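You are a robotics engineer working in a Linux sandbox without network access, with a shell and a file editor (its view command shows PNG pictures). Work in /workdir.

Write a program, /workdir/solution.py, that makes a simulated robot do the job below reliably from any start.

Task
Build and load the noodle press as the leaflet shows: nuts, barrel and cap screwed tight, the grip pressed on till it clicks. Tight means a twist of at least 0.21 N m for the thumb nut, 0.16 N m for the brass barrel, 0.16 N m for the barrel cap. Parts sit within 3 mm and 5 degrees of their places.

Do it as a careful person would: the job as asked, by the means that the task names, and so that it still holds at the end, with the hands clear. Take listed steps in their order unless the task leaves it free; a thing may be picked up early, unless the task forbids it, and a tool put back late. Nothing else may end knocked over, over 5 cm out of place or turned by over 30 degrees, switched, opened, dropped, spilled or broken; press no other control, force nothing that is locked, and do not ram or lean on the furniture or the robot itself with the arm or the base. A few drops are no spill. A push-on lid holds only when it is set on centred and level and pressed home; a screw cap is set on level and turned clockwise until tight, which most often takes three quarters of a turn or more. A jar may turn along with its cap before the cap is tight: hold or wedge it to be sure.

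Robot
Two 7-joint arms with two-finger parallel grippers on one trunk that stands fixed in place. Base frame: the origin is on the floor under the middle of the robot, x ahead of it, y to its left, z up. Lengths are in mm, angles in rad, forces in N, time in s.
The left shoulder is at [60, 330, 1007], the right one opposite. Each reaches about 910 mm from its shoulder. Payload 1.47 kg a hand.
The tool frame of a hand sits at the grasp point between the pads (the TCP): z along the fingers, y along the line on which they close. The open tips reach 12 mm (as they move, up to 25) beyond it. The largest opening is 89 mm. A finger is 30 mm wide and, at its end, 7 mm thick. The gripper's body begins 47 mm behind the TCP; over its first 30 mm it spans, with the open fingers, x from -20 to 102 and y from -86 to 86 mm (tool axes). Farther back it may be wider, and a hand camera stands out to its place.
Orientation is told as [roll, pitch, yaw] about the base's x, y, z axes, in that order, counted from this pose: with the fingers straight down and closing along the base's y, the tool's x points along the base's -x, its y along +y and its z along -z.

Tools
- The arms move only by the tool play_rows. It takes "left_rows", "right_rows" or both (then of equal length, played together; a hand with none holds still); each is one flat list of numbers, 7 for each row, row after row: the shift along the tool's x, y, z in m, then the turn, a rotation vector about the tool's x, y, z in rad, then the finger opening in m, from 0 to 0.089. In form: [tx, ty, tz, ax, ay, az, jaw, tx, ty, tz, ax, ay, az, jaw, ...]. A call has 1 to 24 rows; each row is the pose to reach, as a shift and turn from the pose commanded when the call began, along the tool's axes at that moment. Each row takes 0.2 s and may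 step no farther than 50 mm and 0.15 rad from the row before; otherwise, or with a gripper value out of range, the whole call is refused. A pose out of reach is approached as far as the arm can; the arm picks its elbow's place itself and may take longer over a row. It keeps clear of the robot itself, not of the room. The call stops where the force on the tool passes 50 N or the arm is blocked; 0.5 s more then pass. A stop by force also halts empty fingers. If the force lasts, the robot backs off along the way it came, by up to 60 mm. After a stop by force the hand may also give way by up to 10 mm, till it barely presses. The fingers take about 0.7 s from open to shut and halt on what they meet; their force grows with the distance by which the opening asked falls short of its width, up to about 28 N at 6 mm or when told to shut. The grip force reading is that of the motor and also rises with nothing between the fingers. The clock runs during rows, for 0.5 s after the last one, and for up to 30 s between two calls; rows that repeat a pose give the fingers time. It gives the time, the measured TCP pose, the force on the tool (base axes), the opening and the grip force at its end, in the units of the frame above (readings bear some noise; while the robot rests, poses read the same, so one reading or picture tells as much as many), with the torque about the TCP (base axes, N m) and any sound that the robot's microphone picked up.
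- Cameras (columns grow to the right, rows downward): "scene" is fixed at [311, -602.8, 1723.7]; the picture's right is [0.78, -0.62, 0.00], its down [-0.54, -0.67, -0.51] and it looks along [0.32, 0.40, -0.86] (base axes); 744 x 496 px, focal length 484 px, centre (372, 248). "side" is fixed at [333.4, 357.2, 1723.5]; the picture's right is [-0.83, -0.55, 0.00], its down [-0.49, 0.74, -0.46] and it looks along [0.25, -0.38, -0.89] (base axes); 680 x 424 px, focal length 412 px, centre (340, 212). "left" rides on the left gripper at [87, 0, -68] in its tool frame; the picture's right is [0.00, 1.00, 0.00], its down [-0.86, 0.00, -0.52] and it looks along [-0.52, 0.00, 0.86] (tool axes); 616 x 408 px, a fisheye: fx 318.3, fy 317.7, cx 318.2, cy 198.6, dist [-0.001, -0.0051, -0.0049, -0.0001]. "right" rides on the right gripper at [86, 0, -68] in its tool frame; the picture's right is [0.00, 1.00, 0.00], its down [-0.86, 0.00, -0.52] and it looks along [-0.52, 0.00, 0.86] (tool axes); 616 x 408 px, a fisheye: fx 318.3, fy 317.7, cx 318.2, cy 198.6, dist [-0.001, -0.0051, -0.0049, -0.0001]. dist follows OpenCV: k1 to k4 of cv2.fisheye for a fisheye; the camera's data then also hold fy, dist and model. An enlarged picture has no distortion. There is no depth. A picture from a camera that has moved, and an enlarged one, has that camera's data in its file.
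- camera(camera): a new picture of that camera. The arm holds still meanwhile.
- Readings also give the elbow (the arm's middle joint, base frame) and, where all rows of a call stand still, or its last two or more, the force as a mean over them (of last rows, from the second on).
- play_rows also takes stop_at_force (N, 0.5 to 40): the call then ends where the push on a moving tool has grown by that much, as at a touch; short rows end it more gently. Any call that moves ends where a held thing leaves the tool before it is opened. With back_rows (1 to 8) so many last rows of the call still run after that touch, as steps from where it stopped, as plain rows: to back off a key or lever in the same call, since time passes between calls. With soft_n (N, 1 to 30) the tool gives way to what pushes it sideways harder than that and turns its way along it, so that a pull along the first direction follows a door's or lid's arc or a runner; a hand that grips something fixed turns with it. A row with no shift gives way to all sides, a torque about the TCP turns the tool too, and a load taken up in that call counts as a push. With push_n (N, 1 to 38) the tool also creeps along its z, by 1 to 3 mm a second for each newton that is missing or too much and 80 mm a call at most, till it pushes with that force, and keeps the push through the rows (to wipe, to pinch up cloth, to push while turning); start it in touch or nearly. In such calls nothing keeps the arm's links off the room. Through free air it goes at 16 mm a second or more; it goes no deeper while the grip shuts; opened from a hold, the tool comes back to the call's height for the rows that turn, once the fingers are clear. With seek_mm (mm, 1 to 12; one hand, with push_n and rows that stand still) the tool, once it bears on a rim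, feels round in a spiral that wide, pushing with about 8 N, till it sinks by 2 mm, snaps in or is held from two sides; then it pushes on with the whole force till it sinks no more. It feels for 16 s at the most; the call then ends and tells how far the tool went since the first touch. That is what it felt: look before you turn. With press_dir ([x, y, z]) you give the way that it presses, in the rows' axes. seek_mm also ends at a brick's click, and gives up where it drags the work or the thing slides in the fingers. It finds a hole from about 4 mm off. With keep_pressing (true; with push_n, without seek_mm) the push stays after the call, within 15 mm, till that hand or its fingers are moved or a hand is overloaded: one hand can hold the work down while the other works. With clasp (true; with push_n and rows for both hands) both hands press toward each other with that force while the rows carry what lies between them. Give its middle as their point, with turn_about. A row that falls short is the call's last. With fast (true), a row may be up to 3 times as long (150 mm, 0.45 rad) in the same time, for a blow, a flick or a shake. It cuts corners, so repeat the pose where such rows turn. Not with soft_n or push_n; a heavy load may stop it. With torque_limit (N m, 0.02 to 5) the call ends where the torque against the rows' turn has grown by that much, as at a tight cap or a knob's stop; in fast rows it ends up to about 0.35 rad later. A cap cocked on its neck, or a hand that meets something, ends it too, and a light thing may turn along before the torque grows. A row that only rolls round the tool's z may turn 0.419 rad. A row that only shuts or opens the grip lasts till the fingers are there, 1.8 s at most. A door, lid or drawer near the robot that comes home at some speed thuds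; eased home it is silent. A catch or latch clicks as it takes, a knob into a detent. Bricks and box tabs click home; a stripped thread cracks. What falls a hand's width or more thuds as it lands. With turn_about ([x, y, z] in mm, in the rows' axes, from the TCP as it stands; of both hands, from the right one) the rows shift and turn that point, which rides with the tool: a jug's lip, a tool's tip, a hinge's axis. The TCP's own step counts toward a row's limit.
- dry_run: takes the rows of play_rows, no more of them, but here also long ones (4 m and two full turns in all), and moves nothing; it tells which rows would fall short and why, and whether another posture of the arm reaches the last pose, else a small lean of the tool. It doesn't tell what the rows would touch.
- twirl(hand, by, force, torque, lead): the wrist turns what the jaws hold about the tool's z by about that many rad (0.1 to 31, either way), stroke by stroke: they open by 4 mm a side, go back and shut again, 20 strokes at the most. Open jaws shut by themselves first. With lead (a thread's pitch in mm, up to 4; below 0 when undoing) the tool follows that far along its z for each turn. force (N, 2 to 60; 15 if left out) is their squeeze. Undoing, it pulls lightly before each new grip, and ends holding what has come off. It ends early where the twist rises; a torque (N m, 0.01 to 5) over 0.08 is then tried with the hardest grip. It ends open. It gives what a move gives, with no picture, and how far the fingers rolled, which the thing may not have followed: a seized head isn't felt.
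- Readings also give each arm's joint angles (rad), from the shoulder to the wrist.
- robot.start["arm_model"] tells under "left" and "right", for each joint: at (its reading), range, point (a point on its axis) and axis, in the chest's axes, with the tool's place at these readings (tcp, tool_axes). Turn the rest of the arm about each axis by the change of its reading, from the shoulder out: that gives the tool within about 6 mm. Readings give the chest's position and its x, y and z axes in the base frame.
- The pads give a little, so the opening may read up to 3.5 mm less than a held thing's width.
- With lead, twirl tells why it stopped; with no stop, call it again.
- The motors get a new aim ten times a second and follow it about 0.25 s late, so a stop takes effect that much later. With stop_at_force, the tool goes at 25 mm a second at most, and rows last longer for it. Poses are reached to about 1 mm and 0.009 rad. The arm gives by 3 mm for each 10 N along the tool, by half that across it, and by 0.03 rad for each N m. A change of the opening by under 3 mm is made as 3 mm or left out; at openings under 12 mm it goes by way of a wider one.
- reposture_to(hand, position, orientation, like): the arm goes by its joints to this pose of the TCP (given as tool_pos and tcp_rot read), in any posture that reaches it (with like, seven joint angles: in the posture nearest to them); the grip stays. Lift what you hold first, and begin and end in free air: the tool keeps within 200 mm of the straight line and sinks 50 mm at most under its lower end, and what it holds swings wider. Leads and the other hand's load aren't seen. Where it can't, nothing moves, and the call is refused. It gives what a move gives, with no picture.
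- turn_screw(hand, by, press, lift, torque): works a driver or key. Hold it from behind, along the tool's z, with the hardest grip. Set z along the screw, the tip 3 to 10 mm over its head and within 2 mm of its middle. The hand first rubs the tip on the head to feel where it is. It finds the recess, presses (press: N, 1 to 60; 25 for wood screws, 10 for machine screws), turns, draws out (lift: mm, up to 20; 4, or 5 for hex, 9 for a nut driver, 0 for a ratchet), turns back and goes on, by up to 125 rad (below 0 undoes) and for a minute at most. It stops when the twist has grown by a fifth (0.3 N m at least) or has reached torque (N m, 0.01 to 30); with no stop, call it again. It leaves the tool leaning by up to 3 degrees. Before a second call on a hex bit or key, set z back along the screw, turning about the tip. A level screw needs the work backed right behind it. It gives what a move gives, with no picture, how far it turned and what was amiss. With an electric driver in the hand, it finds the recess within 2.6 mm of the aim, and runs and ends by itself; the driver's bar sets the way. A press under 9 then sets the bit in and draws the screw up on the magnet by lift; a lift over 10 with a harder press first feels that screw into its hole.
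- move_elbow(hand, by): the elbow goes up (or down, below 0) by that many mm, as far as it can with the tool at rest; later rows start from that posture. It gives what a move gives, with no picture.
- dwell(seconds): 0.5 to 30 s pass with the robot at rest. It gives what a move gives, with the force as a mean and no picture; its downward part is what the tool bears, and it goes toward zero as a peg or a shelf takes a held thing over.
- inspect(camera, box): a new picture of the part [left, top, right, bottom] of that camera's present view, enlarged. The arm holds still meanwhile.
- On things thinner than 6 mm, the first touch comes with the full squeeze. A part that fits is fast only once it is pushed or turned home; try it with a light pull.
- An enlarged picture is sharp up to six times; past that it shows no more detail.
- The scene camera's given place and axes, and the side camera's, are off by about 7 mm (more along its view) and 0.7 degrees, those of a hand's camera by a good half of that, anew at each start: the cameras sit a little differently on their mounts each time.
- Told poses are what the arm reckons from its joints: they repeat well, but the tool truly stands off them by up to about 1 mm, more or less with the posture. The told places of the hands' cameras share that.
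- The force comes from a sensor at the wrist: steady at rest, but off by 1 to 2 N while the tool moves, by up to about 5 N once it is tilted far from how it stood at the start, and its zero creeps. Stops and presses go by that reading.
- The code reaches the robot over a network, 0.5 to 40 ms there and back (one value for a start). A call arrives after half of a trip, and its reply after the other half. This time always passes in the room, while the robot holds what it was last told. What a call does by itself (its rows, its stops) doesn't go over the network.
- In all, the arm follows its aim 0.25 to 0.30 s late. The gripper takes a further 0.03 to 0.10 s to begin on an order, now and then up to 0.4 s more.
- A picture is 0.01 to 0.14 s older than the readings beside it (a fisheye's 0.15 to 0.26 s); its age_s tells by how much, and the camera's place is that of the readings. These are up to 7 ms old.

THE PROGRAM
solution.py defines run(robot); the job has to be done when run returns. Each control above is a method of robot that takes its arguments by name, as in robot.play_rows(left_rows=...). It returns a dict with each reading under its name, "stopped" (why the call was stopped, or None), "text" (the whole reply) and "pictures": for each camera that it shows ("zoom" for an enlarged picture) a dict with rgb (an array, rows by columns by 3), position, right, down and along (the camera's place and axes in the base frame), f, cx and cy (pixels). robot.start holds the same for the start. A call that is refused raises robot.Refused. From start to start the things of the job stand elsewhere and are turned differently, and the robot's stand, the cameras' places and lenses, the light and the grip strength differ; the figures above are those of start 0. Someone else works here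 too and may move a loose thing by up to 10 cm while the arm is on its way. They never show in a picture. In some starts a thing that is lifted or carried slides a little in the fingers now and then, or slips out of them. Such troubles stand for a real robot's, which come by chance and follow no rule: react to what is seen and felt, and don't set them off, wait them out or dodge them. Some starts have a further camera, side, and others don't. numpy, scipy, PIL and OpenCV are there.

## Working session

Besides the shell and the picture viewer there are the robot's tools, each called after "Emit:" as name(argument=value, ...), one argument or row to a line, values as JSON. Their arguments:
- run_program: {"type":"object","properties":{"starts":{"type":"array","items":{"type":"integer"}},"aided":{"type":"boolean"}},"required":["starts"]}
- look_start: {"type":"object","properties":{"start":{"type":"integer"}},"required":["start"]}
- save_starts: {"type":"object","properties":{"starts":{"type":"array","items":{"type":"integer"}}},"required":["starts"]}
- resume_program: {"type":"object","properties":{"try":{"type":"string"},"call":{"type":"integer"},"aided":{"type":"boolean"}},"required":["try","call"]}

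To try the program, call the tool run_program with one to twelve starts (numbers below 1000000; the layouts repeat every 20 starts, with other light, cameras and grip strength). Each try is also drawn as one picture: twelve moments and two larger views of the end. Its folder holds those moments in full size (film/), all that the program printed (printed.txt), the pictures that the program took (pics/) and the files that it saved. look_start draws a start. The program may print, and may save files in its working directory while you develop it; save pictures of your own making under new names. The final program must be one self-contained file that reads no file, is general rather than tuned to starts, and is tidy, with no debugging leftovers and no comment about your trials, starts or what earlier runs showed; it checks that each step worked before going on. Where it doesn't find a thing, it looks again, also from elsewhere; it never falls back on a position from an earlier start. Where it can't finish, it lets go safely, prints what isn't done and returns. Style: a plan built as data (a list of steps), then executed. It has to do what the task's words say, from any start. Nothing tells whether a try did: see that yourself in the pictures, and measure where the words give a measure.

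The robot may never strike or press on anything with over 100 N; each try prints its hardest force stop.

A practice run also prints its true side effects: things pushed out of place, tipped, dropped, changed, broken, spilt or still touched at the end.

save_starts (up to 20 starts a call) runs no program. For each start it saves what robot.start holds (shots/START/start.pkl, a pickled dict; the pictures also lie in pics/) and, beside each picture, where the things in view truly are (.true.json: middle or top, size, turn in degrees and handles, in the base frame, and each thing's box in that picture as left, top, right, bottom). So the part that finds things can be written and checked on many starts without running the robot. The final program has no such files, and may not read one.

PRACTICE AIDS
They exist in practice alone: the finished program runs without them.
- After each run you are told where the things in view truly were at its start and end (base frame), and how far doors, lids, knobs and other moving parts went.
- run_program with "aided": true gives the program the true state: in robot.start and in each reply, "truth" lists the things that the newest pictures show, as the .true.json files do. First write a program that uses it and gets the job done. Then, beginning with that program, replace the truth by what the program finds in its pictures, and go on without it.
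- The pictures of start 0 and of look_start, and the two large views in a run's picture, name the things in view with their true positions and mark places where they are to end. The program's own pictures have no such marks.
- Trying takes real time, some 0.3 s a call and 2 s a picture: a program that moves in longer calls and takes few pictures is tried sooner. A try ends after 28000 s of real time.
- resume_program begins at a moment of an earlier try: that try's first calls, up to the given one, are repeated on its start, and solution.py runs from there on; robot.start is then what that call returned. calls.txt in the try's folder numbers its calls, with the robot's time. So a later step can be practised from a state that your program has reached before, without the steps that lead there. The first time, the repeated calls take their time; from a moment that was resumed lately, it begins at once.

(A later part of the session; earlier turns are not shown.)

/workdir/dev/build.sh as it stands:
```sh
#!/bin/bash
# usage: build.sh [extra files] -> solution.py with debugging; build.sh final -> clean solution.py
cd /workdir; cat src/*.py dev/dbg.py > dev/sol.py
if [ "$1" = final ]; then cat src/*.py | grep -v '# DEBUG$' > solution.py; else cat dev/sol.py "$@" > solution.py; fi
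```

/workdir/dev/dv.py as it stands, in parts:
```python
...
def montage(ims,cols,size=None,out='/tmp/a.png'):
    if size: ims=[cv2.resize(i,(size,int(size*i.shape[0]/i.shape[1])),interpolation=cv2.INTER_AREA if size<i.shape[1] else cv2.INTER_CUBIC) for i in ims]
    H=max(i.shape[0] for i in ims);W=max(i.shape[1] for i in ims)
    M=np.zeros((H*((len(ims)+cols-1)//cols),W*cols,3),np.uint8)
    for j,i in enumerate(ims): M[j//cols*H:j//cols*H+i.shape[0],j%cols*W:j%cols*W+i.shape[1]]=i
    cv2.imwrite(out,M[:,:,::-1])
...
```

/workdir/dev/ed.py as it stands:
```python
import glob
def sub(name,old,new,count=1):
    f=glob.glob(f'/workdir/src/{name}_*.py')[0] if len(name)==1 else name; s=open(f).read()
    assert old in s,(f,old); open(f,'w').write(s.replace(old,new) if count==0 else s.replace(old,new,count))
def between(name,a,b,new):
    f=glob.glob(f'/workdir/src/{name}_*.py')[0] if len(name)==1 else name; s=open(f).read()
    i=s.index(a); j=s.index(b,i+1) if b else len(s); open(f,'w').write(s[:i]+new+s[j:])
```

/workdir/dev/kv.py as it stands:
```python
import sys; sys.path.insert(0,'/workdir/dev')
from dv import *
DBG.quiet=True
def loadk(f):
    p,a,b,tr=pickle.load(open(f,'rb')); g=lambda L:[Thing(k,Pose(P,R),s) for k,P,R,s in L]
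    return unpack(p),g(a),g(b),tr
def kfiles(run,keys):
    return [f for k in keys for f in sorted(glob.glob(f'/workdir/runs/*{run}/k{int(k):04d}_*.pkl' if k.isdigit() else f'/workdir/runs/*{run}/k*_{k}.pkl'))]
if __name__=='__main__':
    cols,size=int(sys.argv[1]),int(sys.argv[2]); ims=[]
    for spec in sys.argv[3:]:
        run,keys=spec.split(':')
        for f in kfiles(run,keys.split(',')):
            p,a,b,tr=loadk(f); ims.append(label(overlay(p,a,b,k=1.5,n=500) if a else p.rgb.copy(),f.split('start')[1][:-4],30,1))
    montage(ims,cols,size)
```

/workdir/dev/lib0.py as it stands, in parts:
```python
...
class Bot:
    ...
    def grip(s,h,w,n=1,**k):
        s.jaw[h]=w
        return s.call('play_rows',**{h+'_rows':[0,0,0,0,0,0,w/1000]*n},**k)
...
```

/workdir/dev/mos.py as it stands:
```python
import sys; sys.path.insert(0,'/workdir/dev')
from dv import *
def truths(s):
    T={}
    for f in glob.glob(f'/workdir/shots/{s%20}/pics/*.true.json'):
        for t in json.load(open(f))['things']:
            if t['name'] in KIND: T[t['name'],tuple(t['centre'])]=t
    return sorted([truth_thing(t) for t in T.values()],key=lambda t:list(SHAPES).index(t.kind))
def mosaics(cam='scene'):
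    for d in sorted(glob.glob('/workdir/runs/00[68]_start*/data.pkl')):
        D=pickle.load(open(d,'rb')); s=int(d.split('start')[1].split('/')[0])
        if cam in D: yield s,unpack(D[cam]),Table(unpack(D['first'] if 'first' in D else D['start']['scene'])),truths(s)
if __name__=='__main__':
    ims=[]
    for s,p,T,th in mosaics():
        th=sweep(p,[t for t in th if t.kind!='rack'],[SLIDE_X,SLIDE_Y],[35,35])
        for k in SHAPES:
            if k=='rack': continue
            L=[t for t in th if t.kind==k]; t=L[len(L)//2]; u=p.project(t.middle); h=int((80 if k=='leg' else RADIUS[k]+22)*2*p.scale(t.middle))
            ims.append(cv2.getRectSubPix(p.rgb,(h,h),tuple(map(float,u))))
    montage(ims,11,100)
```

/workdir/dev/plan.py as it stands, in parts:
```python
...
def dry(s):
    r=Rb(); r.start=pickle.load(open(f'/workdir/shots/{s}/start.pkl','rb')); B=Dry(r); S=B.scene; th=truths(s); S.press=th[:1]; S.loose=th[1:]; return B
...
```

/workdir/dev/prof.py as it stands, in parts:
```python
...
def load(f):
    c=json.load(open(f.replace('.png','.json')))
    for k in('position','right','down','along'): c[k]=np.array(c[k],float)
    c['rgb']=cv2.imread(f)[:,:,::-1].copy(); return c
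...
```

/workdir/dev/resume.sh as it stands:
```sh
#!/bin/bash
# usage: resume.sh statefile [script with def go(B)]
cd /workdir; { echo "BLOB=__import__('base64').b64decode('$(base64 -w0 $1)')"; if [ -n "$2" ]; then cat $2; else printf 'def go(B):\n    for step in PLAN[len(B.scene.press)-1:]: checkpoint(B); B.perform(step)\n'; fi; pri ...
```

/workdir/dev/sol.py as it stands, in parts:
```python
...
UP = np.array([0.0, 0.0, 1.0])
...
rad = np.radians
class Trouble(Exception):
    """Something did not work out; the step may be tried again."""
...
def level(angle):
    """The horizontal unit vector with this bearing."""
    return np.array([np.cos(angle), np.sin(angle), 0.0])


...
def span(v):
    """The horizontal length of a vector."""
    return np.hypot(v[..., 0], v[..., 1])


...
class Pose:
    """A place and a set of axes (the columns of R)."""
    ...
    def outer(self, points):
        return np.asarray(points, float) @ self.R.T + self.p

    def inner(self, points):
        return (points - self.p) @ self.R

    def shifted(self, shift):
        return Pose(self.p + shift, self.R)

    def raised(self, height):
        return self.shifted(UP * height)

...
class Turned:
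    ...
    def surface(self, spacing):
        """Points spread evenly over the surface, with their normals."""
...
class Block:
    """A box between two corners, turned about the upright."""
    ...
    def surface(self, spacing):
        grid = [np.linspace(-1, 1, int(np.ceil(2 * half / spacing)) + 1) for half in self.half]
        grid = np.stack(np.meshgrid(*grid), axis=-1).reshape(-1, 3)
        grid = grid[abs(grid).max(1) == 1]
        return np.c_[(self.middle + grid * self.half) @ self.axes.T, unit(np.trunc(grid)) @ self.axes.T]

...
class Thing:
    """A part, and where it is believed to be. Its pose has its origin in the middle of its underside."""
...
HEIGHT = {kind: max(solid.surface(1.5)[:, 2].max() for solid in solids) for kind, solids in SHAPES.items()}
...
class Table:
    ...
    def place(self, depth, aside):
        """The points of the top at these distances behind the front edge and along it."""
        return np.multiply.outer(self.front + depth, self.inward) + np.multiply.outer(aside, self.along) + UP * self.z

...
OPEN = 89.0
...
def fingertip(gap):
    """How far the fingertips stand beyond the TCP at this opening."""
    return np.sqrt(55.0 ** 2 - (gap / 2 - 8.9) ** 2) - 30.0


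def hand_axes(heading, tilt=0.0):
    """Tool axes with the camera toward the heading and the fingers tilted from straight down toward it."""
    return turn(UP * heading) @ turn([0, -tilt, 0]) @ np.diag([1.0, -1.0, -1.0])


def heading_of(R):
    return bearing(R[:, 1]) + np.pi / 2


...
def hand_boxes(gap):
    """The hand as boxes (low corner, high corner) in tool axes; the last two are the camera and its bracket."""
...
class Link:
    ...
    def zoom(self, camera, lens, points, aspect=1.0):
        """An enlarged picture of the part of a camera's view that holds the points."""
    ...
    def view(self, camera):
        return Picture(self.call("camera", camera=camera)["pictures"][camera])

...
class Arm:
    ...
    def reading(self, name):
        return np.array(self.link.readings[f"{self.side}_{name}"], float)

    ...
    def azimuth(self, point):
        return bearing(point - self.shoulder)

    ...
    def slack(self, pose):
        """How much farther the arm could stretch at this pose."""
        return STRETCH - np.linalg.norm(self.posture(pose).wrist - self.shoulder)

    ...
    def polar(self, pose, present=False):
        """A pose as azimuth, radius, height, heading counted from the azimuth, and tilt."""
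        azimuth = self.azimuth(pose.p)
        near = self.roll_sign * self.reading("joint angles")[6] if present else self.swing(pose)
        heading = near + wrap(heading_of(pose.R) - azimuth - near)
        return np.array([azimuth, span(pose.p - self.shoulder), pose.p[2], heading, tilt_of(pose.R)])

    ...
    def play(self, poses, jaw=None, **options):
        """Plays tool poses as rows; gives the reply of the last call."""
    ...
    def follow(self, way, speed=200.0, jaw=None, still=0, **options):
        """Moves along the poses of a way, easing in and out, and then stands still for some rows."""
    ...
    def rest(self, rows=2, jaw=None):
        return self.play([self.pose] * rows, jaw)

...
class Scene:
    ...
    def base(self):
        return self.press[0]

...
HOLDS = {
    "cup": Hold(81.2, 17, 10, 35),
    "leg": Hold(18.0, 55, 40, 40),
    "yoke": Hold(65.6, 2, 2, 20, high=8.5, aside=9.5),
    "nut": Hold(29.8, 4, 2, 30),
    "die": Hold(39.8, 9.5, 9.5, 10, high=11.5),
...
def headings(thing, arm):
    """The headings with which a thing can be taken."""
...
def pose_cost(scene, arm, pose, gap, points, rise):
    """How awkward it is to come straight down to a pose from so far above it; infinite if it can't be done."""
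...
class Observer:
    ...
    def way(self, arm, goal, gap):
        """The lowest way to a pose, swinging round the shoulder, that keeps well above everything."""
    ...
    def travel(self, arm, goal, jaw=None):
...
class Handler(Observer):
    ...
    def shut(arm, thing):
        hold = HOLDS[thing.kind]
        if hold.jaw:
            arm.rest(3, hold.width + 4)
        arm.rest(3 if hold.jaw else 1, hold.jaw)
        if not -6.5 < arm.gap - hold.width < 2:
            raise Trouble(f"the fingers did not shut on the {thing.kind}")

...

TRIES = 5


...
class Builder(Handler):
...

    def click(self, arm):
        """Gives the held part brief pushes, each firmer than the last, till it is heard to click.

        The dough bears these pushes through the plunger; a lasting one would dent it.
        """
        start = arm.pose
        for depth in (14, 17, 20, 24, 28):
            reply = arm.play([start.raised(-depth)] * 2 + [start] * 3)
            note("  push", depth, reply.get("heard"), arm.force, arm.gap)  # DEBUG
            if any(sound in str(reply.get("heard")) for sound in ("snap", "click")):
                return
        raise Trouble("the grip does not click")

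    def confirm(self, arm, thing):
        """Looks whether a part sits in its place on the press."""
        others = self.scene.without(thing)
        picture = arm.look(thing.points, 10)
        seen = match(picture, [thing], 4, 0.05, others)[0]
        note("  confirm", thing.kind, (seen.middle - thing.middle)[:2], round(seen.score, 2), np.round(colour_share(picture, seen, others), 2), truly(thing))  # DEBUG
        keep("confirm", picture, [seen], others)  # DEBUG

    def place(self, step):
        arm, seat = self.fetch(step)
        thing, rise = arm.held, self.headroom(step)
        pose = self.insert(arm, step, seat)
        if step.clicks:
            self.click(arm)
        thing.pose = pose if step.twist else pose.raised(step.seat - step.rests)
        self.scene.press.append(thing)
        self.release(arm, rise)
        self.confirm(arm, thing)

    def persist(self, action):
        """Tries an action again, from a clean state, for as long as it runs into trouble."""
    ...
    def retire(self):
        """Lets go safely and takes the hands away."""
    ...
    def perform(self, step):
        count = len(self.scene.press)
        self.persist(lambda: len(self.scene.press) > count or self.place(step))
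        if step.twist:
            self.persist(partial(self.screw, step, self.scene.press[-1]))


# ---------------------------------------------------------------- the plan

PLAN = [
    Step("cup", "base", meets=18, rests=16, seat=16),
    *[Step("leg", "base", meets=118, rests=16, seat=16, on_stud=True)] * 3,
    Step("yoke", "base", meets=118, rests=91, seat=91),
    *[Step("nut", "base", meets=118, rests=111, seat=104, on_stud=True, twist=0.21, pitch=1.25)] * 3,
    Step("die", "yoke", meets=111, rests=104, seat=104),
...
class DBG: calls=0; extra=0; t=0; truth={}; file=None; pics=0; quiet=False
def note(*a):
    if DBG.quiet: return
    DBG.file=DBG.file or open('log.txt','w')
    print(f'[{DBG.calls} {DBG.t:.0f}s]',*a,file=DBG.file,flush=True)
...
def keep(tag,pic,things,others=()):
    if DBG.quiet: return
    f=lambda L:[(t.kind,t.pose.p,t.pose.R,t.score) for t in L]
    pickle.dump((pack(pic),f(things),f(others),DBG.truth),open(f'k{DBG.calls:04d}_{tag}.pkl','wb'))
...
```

```bash
cd /workdir/runs; for d in 019_*; do echo $d $(grep -m1 "pick cup" $d/log.txt | cut -d']' -f2-); awk '/grasp cup/{p=1} p&&/hold cup|rests at|confirm cup|  press /{print} /confirm cup/{exit}' $d/log.txt | tail -4 | sed 's/\[[0-9]* [0-9]*s\]//; s/gap.*col//; s/yaw.*tilt/tilt/' | tr '\n' ' ' | tr -s ' ' | cut -c1-330; echo; done
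```

```text
019_start80 pick cup right cost 22 swing, tilt [0. 0.]
 press [0.05 0.14] 0.74 -90.1 (belief-truth [0.2 0.4 0. ] z[740.0, 858.0] tilt 0) hold cup 0.99 (belief-truth [0.3 0.6 0.2] z[883.0, 915.0] tilt 0) rests at [ 1.04 0.16 16.1 ] short 0.1 confirm cup [0.61 0.38] 0.48 [0.99 1. ] (belief-truth [ 0.2 0.4 -0.4] z[756.0, 787.0] tilt 0) 

019_start82 pick cup right cost 28 swing, tilt [0. 5.]
 press [-0.11 -0.08] 0.76 -90.0 (belief-truth [-0. -0.3 0. ] z[740.0, 858.0] tilt 0) hold cup 1.0 (belief-truth [-0.2 0.2 0.1] z[882.0, 914.0] tilt 0) rests at [ 0.49 -0.88 15.8 ] short -0.2 confirm cup [ 0.18 -1.42] 0.58 [1. 1.] (belief-truth [-0. 1.7 -0.4] z[756.0, 787.0] tilt 0) 

019_start84 pick cup right cost 49 swing, tilt [ 0. 20.]
 press [-0.17 0.35] 0.77 -1.0 (belief-truth [-0.1 0.7 0. ] z[740.0, 858.0] tilt 0) hold cup 0.99 (belief-truth [ 0.8 0.7 -0.5] z[883.0, 916.0] tilt 1) rests at [ 0.61 -0.86 15.8 ] short -0.2 confirm cup [0.67 1.41] 0.53 [0.99 1. ] (belief-truth [-0.1 -0.3 -0.4] z[756.0, 787.0] tilt 0) 

019_start85 pick cup right cost 46 swing, tilt [ 0. 30.]
 press [-0.28 0.32] 0.65 30.1 (belief-truth [0.2 0.1 0. ] z[740.0, 858.0] tilt 0) hold cup 0.98 (belief-truth [ 0.8 -0.4 0.6] z[884.0, 915.0] tilt 0) rests at [-0.13 -0.71 16.4 ] short 0.4 confirm cup [0.31 0.58] 0.53 [1. 1.] (belief-truth [ 0.2 -0.9 -0.4] z[756.0, 787.0] tilt 0) 

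019_start86 pick cup right cost 19 swing, tilt [0. 0.]
 press [-0.36 0.14] 0.68 -85.5 (belief-truth [-0.6 -0.1 0. ] z[740.0, 858.0] tilt 0) hold cup 0.98 (belief-truth [0.2 0.1 0.2] z[882.0, 913.0] tilt 0) rests at [-0.14 0.24 15.9 ] short -0.1 confirm cup [-0.52 0.06] 0.73 [1. 1.] (belief-truth [ 0.4 -1.1 -0.4] z[756.0, 787.0] tilt 0) 

019_start88 pick cup right cost 57 swing, tilt [20. 35.]
 press [-0.14 0.17] 0.66 30.0 (belief-truth [-0.1 -0.7 0. ] z[740.0, 858.0] tilt 0) hold cup 0.97 (belief-truth [-0.2 -0.5 0.3] z[884.0, 916.0] tilt 0) rests at [ 0.05 -0.27 15.9 ] short -0.1 confirm cup [ 0.66 -0.14] 0.59 [0.99 1. ] (belief-truth [-0.1 -0.7 -0.4] z[756.0, 787.0] tilt 0) 

019_start90 pick cup right cost 17 swing, tilt [0. 0.]
 press [0.18 0.26] 0.63 -90.0 (belief-truth [ 1.3 -0.4 0. ] z[740.0, 858.0] tilt 0) hold cup 0.99 (belief-truth [0.8 2.1 0.3] z[884.0, 916.0] tilt 0) rests at [ 0.53 0.02 15.9 ] short -0.1 confirm cup [ 0.8 -0.91] 0.73 [0.99 1. ] (belief-truth [ 0.3 1.6 -0.4] z[756.0, 787.0] tilt 0) 

019_start92 pick cup right cost 51 swing, tilt [ 0. 30.]
 press [ 0.19 -0.06] 0.59 -90.1 (belief-truth [-0.2 -0.4 0. ] z[740.0, 858.0] tilt 0) hold cup 0.99 (belief-truth [ 1.3 1.1 -0.2] z[882.0, 913.0] tilt 0) rests at [ 0.23 -0.43 16.2 ] short 0.2 confirm cup [-0.01 -1.48] 0.73 [0.99 1. ] (belief-truth [ 0.8 1.6 -0.4] z[756.0, 787.0] tilt 0) 

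019_start95 pick cup right cost 24 swing, tilt [0. 5.]
 hold cup 0.94 (belief-truth [-0.3 -0.4 2.3] z[881.0, 913.0] tilt 1) rests at [-0.19 0.33 18.6 ] short 2.6 sought; rests at [ 0.09 1.67 17.4 ] short 1.4 confirm cup [-2.32 0.49] 0.79 [0.99 1. ] (belief-truth [ 0.8 0.3 -0.4] z[756.0, 787.0] tilt 0) 

019_start96 pick cup right cost 73 swing, tilt [ 0. 20.]
 press [0.16 0.16] 0.77 -91.4 (belief-truth [-0.5 -1.3 0. ] z[740.0, 858.0] tilt 0) hold cup 0.98 (belief-truth [ 0.3 -0.7 0.7] z[882.0, 914.0] tilt 1) rests at [ 0.32 0.37 16.2 ] short 0.2 confirm cup [0.22 0.01] 0.6 [1. 1.] (belief-truth [-1.5 -0.3 -0.4] z[756.0, 787.0] tilt 0) 

019_start98 pick cup right cost 15 swing, tilt [0. 0.]
 press [-0.14 0.18] 0.74 25.5 (belief-truth [ 0.7 -0.9 0. ] z[740.0, 858.0] tilt 0) hold cup 0.99 (belief-truth [ 0.5 -1.1 -0.4] z[882.0, 913.0] tilt 0) rests at [ 0.18 -0.64 15.8 ] short -0.2 confirm cup [0.64 1.23] 0.77 [0.99 1. ] (belief-truth [ 0.7 -0.9 -0.4] z[756.0, 787.0] tilt 0) 

019_start99 pick cup right cost 47 swing, tilt [ 0. 30.]
 press [-0.19 -0.02] 0.76 -89.3 (belief-truth [-0.4 1.5 0. ] z[740.0, 858.0] tilt 0) hold cup 0.99 (belief-truth [0.9 2.1 0.4] z[882.0, 913.0] tilt 0) rests at [ 0.33 0.11 16. ] short 0.0 confirm cup [-1. 1.22] 0.55 [0.99 1. ] (belief-truth [ 1.6 0.5 -0.4] z[756.0, 787.0] tilt 0) 
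```

```bash
cd /workdir/runs; awk '/pick cup/{p=1} p{print} /confirm cup/{exit}' 019_start82/log.txt | grep -v update | tail -16 | cut -c1-200; ls 019_start82/state0[01]*; cd ../dev; export OMP_NUM_THREADS=1; python - <<'EOF'
from kv import *
for d in sorted(glob.glob('/workdir/runs/01[89]_*')):
    fs=sorted(glob.glob(d+'/k*_confirm.pkl')) or sorted(glob.glob(d+'/k*_press.pkl'))[1:]; out=[]
    for f in fs[:1]+sorted(glob.glob(d+'/k*_press.pkl'))[1:2]+sorted(glob.glob(d+'/k*_press.pkl'))[-1:]:
        tr=pickle.load(open(f,'rb'))[3]; g=lambda n:[np.array(t['centre'][:2]) for t in tr if t['name']==n]
        b,c=g('press base'),g('catching cup'); out.append(str(c[0]-b[0]) if b and c else '-')
    print(d[-2:],*out)
EOF
```

```text
[46 102s] pick cup right cost 28 swing, tilt [0. 5.]
[47 107s]   travel right [ 793. -339.  872.] joints [ 0.26  1.22 -0.94  0.63  0.89  1.43 -0.23] off [-0.2  0.1 -0.4]
[49 107s]   measure cup [-0.4 -0.5] 0.74 (belief-truth [ 0.4 -0.5 -0.4] z[740.0, 771.0] yaw -130.0 tilt 0)
[50 110s]   travel right [ 795. -339.  792.] joints [ 0.28  1.31 -0.89  0.71  0.9   1.29 -0.25] off [-0.   0.8  0.4]
[51 110s]   measure cup [0.3 0.4] 0.56 (belief-truth [ 0.7 -0.  -0.4] z[740.0, 771.0] yaw -130.0 tilt 0)
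[53 113s]   grasp cup gap 79.9 grip 27.6 force [-0.9 -0.4  2.8] off [ 0.07  0.48 -0.69]
[56 116s]   hold cup gap 79.9 [ 0.37  0.33 -0.34] 0.0 q 0.52 [ 0.37  0.33 -0.35] 0.0 q 0.53 col 0.99 (belief-truth [ 0.1 -0.2 -0.2] z[799.0, 830.0] yaw -130.0 tilt 0)
[57 120s]   travel right [ 658. -177.  916.] joints [ 0.94  0.74 -1.01  1.49  0.73  1.24 -1.22] off [-0.4 -0.6 -0.5]
[59 120s]   press [-0.11 -0.08] 0.76 -90.0 (belief-truth [-0.  -0.3  0. ] z[740.0, 858.0] yaw -90.0 tilt 0)
[60 120s]   hold cup gap 79.9 [ 0.24 -0.03  0.46] 0.8 q 0.60 [ 0.24 -0.03  0.45] 0.8 q 0.60 col 1.0 (belief-truth [-0.2  0.2  0.1] z[882.0, 914.0] yaw -70.0 tilt 0)
[65 132s]   lower: above -0.2 aside [ 0.43 -0.92] push [ 0.  -0.1  1.3] True
[65 132s]   rests at [ 0.49 -0.88 15.8 ] short -0.2
[68 136s]   confirm cup [ 0.18 -1.42] 0.58 [1. 1.] (belief-truth [-0.   1.7 -0.4] z[756.0, 787.0] yaw -70.0 tilt 0)
019_start82/state00_46.pkl
019_start82/state01_68.pkl
60 [ 0. -1.] [ 0. -1.] [ 0. -1.]
61 [0. 1.] [0. 1.] [-1.  2.]
62
63
64 [-1.  0.] [-1.  0.] [0. 1.]
65
68
69
70
72
75 [-1. -2.] [-1. -2.] [ 0. -1.]
79
80 [0. 0.] [0. 0.] [0. 0.]
82 [ 0. -2.] [ 0. -2.] [ 0. -2.]
84 [0. 1.] [0. 1.] [0. 1.]
85 [0. 1.] [0. 1.] [0. 1.]
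86 [-1.  1.] [-14. -23.] [-1.  0.]
88 [0. 0.] [0. 0.] [0. 0.]
90 [ 1. -2.] [ 1. -2.] [ 1. -3.]
92 [-1. -2.] [-1. -2.] [-1. -2.]
95 [-3. -1.] [-32. -14.] [-3. -1.]
96 [ 1. -1.] [ 1. -1.] [ 0. -1.]
98 [0. 0.] [0. 0.] [0. 0.]
99 [-2.  1.] [-2.  1.] [-1.  1.]
```

```bash
cd /workdir/dev; python - <<'EOF'
from ed import *
between('k','''    def click(self, arm):''','''    def confirm(''','''    def roles(self):
        """The arm that presses the grip on and the one, farther from the press, that steadies the plunger."""
        return sorted(self.arms, key=lambda arm: span(self.scene.base.middle - arm.shoulder))

    def steadying_pose(self, arm):
        """The pose in which a hand holds the plunger's rod from the side, between the cap and the grip."""
        rod = self.scene.base.pose.outer(UP * ROD_HEIGHT)
        R = hand_axes(arm.azimuth(rod), rad(75))
        return Pose(rod - R[:, 2] * (fingertip(HOLDS["plunger"].width) - 10), R)

    def pressing_pose(self, arm, thing, obstacles):
        """The pose in which the shut fingertips stand on the top of a thing."""
        top, options = thing.pose.outer(UP * HEIGHT[thing.kind]), []
        for heading, tilt in itertools.product(headings(thing, arm), range(0, 31, 5)):
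            R = hand_axes(heading, rad(tilt))
            pose = Pose(top - R @ (-14 if tilt else 0, 0, fingertip(0)), R)
            options.append((pose_cost(self.scene, arm, pose, 0, obstacles, 25) + tilt, pose))
        cost, pose = min(options, key=lambda option: option[0])
        if cost == np.inf:
            raise Trouble(f"the top of the {thing.kind} is out of reach")
        return pose

    def press_on(self, thing):
        """Presses the grip home while the other hand holds the plunger, so that the dough is spared the push."""
        arm, helper = self.roles()
        hold = self.steadying_pose(helper)
        away = -level(heading_of(hold.R))
        hand = np.vstack([Block("", *box).surface(12)[:, :3] for box in hand_boxes(40)[-5:]])
        pose = self.pressing_pose(arm, thing, hold.outer(hand))
        note("press on", np.degrees(arm.polar(pose)[3:]).round(), "slack", helper.slack(hold))  # DEBUG
        self.travel(arm, pose.raised(25), 0)
        helper.go(*self.way(helper, hold.shifted(130 * away), OPEN), jaw=40)
        try:
            helper.go(hold.shifted(45 * away), speed=100)
            helper.go(hold.shifted(4 * away), speed=25, stop_at_force=6)
            helper.go(hold, speed=25)
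            self.shut(helper, next(part for part in self.scene.press if part.kind == "plunger"))
            note("  steadied", hold.inner(helper.pose.p), helper.gap, helper.force, helper.reading("joint angles"))  # DEBUG
            self.click(arm, pose)
        finally:
            arm.follow([pose.raised(25)], 50)
            helper.rest(3, 40)
            helper.follow([hold.shifted(130 * away)], 100)

    def click(self, arm, pose):
        """Pushes down in small steps till a click is heard."""
        free = arm.force
        arm.go(pose.raised(4), speed=50)
        while (arm.force - free)[2] < 33 and arm.pose.p[2] > pose.p[2] - 8:
            reply = arm.play([arm.pose.raised(-1.5)])
            note("  push", (arm.pose.p - pose.p), reply.get("heard"), arm.force - free, [a.force for a in self.arms if a is not arm], [a.pose.p for a in self.arms if a is not arm])  # DEBUG
            if any(sound in str(reply.get("heard")) for sound in ("snap", "click")):
                return
            if reply["stopped"]:
                break
        raise Trouble("the grip does not click")

''')
sub('k','''        if step.clicks:
            self.click(arm)
''','')
sub('k','''            self.persist(partial(self.screw, step, self.scene.press[-1]))
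''','''            self.persist(partial(self.screw, step, self.scene.press[-1]))
        if step.clicks:
            self.persist(partial(self.press_on, self.scene.press[-1]))
''')
sub('k','TRIES = 5\n','TRIES = 8\nROD_HEIGHT = 207.5\n')
EOF
cat > x1.py <<'EOF'
def zs(B):
    B.link.view('scene'); f=lambda n:[(t['foot_top_z'],t['tilt']) for t in DBG.truth if t['name']==n]
    return f('plunger grip'),f('press plunger'),f('dough roll')
def go(B):
    c=B.click
    def click(arm,pose):
        try: c(arm,pose)
        finally:
            for cam in B.cameras:
                keep('two',B.link.zoom(cam,B.link.view(cam),pose.p+np.array([[150,150,100],[-150,-150,-150],[150,-150,0],[-150,150,0]])),[])
    B.click=click
    B.perform(PLAN[-1]); print(zs(B)); B.retire(); print(zs(B))
EOF
./resume.sh runs/019_start84/state13_753.pkl dev/x1.py
```

```text
runs/019_start84/state13_753.pkl
```

Emit:
resume_program(
  try="019_start84",
  call=753,
  aided=true,
)

```text
start 84: the program ran to its end; ended at 1351 s after 69 calls; force stops 0; side effects: none; picture: runs/023_start84/film.png
truly, at the start (base frame, mm): press base middle [687.0, -43.0, 799.0], turned -1.0 degrees; catching cup middle [832.0, -230.0, 756.0], turned 72.0 degrees; press yoke middle [808.0, 165.0, 750.0], turned -118.0 degrees; press leg middle [615.0, 349.0, 787.0], turned -103.0 degrees; press leg middle [663.0, 338.0, 787.0], turned -103.0 degrees; press leg middle [712.0, 327.0, 787.0], turned -103.0 degrees; noodle die middle [543.0, -76.0, 748.0], turned 69.0 degrees; dough roll middle [555.0, -361.0, 757.0], turned 16.0 degrees; press plunger middle [570.0, -476.0, 783.0], turned -154.0 degrees; thumb nut middle [546.0, 20.0, 748.0], turned -77.0 degrees; thumb nut middle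 [544.0, 299.0, 748.0], turned -39.0 degrees; thumb nut middle [837.0, 314.0, 748.0], turned -41.0 degrees; brass barrel middle [647.0, -288.0, 767.0], turned 156.0 degrees; barrel cap middle [548.0, -241.0, 748.0], turned -66.0 degrees; plunger grip middle [768.0, -426.0, 755.0], turned -24.0 degrees
truly, at the end (base frame, mm): press base middle [687.0, -48.0, 799.0], turned -3.0 degrees; catching cup middle [687.0, -47.0, 772.0], turned 129.0 degrees; press yoke middle [702.0, -58.0, 841.0], turned -123.0 degrees; press leg middle [691.0, 24.0, 793.0], turned -130.0 degrees; press leg middle [623.0, -81.0, 793.0], turned -133.0 degrees; press leg middle [747.0, -88.0, 793.0], turned -90.0 degrees; noodle die middle [687.0, -47.0, 852.0], turned 57.0 degrees; dough roll middle [688.0, -47.0, 878.0], turned 51.0 degrees; press plunger middle [687.0, -48.0, 939.0], turned -116.0 degrees; thumb nut middle [623.0, -81.0, 852.0], turned -104.0 degrees; thumb nut middle [690.0, 24.0, 852.0], turned -73.0 degrees; thumb nut middle [747.0, -87.0, 852.0], turned -89.0 degrees; brass barrel middle [687.0, -48.0, 882.0], turned 139.0 degrees; barrel cap middle [687.0, -48.0, 918.0], turned 179.0 degrees; plunger grip middle [687.0, -48.0, 986.0], turned 5.0 degrees; green cruet middle [140.0, -810.0, 797.0], turned -180.0 degrees
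([([970.0, 1001.0], 0)], [([895.0, 982.0], 0)], [([860.0, 895.0], 0)])
([([970.0, 1001.0], 0)], [([895.0, 982.0], 0)], [([860.0, 895.0], 0)])
```

```bash
cd /workdir/dev; awk '/press on/{p=1} p' ../runs/023_start84/log.txt | cut -c1-200; export OMP_NUM_THREADS=1; python kv.py 2 600 023_start84:two
```

```text
[781 1293s] press on [70. 30.] slack 178.50704551170577
[782 1297s]   travel right [ 688.  -47. 1054.] joints [ 0.02  0.78  0.49  0.86  0.17  1.41 -1.3 ] off [-0.9  0.6 -0.1]
[788 1311s]   steadied [ 0.17 -0.12  0.07] 10.7 [-0.8  1.3 -1.3] [ 0.97  0.77 -0.6   1.94 -0.18 -0.82  0.52]
[790 1313s]   push [ 0.24 -0.42  2.98] None [-0.2  0.  -0.1] [array([-0.9,  0.9, -1.3])] [array([675. , -39.3, 951.5])]
[791 1314s]   push [ 0.44 -0.22  1.48] None [-0.1  0.2  0.9] [array([-0.9,  0.6, -1.5])] [array([675.1, -39.4, 950.9])]
[792 1315s]   push [ 0.44 -0.32  0.98] None [0.1 0.1 2.5] [array([-0.9,  0.9, -1.5])] [array([675.1, -39.4, 950.4])]
[793 1316s]   push [ 0.34 -0.52  0.78] None [-0.1  0.2  4.1] [array([-0.9,  0.8, -1.5])] [array([675. , -39.5, 950. ])]
[794 1316s]   push [ 0.44 -0.52  0.68] None [-0.1  0.1  5.2] [array([-1. ,  0.9, -1.5])] [array([675. , -39.5, 949.9])]
[795 1317s]   push [ 0.54 -0.52  0.48] None [-0.5  0.3  5.9] [array([-0.9,  0.9, -1.5])] [array([675.1, -39.5, 949.8])]
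[796 1318s]   push [ 0.54 -0.22  0.08] None [-1.  -0.2  7.9] [array([-0.4,  0.8, -2.8])] [array([675.5, -39.4, 949.4])]
[797 1318s]   push [ 0.64 -0.22 -0.22] None [-1.6 -0.5  9.2] [array([-0.2,  0.8, -3.8])] [array([675.5, -39.4, 949.2])]
[798 1319s]   push [ 0.44 -0.42 -0.42] None [-0.7  0.1 10.2] [array([-0.3,  0.9, -5.3])] [array([675.5, -39.5, 949. ])]
[799 1320s]   push [ 0.84 -0.72 -0.92] None [-2.  -0.4 11.7] [array([-0.2,  0.9, -5.7])] [array([675.6, -39.4, 948.9])]
[800 1321s]   push [ 0.54 -0.92 -1.42] None [-1.   0.  13.2] [array([ 0. ,  0.6, -7. ])] [array([675.3, -39.6, 948.5])]
[801 1321s]   push [ 1.14 -0.72 -1.62] None [-2.7 -0.8 15.1] [array([ 0.2,  0.4, -7.8])] [array([675.4, -39.5, 948.2])]
[802 1322s]   push [ 0.84 -0.72 -2.02] None [-0.9 -0.5 15.3] [array([ 0.4,  0. , -9. ])] [array([675.3, -39.7, 948. ])]
[803 1323s]   push [ 0.84 -0.72 -2.12] None [-1.4 -0.3 16.9] [array([ 0.1, -0.2, -8.9])] [array([675.3, -39.6, 947.8])]
[804 1324s]   push [ 0.84 -0.72 -2.32] None [-1.5 -0.4 17.9] [array([ 0.2, -0.3, -9. ])] [array([675.3, -39.6, 947.8])]
[805 1324s]   push [ 0.84 -0.72 -2.32] None [-2.2 -0.4 20.2] [array([ 0.3, -0.4, -9.1])] [array([675.4, -39.6, 947.8])]
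[806 1325s]   push [ 0.94 -0.72 -2.42] None [-2.6 -0.9 21.2] [array([ 0.5, -0.4, -9. ])] [array([675.4, -39.6, 947.8])]
[807 1326s]    > play_rows heard: snap
[807 1326s]   push [ 0.44 -0.22 -3.22] snap [-3.6 -1.  22.7] [array([ 0.8, -0.4, -9.2])] [array([675.4, -39.6, 947.8])]
```

View /tmp/a.png

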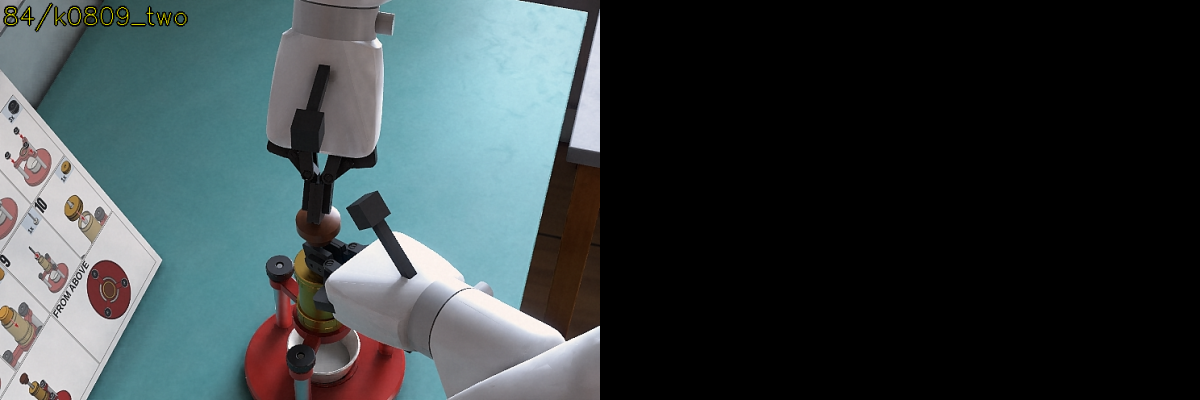

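```bash
cd /workdir/dev; export OMP_NUM_THREADS=1; python - <<'EOF'
from plan import *
ims=[]
for s in range(20):
    B=dry(s); S=B.scene; arm,h=B.roles(); hold=B.steadying_pose(h)
    g=Thing('grip',S.base.pose.raised(230)); hand = np.vstack([Block("", *box).surface(12)[:, :3] for box in hand_boxes(40)[-5:]])
    try: p=np.degrees(arm.polar(B.pressing_pose(arm,g,hold.outer(hand)))[3:]).round()
    except Trouble as e: p=e
    print(s,arm.side,round(span(S.base.middle-arm.shoulder)),round(span(S.base.middle-h.shoulder)),'slack',round(h.slack(hold)),p)
    if s in(1,14,17):
        im=np.zeros((500,500,3),np.uint8); c=S.base.middle; f=lambda P:(int(250-(P[1]-c[1])),int(250-(P[0]-c[0])))
        for t in S.things:
            for P in t.points: cv2.circle(im,f(P),1,(200,200,200),-1)
            cv2.putText(im,t.kind,f(t.middle),0,0.5,(255,255,0))
        cv2.line(im,f(c),f(h.shoulder),(0,255,0)); cv2.line(im,f(c),f(arm.shoulder),(255,0,0)); cv2.line(im,f(S.table.place(0,-900)),f(S.table.place(0,900)),(0,100,255)); ims.append(im)
montage(ims,3,400)
EOF
```

```text
0 right 657 750 slack 160 [-29.   5.]
1 right 401 908 slack 3 [-30.   0.]
2 right 641 780 slack 131 [-40.   0.]
3 right 658 720 slack 190 [-29.   5.]
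4 right 689 729 slack 181 [70. 30.]
5 right 656 750 slack 160 [-29.   5.]
6 right 656 742 slack 168 [-29.   5.]
7 right 688 739 slack 171 [70. 30.]
8 right 641 780 slack 130 [-40.   0.]
9 right 620 662 slack 247 [-50.   0.]
10 right 641 780 slack 130 [-40.   0.]
11 right 660 703 slack 206 [-20.   5.]
12 right 679 729 slack 181 [-30.  10.]
13 right 630 726 slack 184 [-40.   0.]
14 right 476 945 slack -34 [-30.   0.]
15 right 699 752 slack 158 [-30.  15.]
16 right 640 680 slack 229 [-50.   0.]
17 right 453 935 slack -24 [-30.   0.]
18 right 658 751 slack 160 [-29.   5.]
19 right 643 781 slack 129 [-40.   0.]
```

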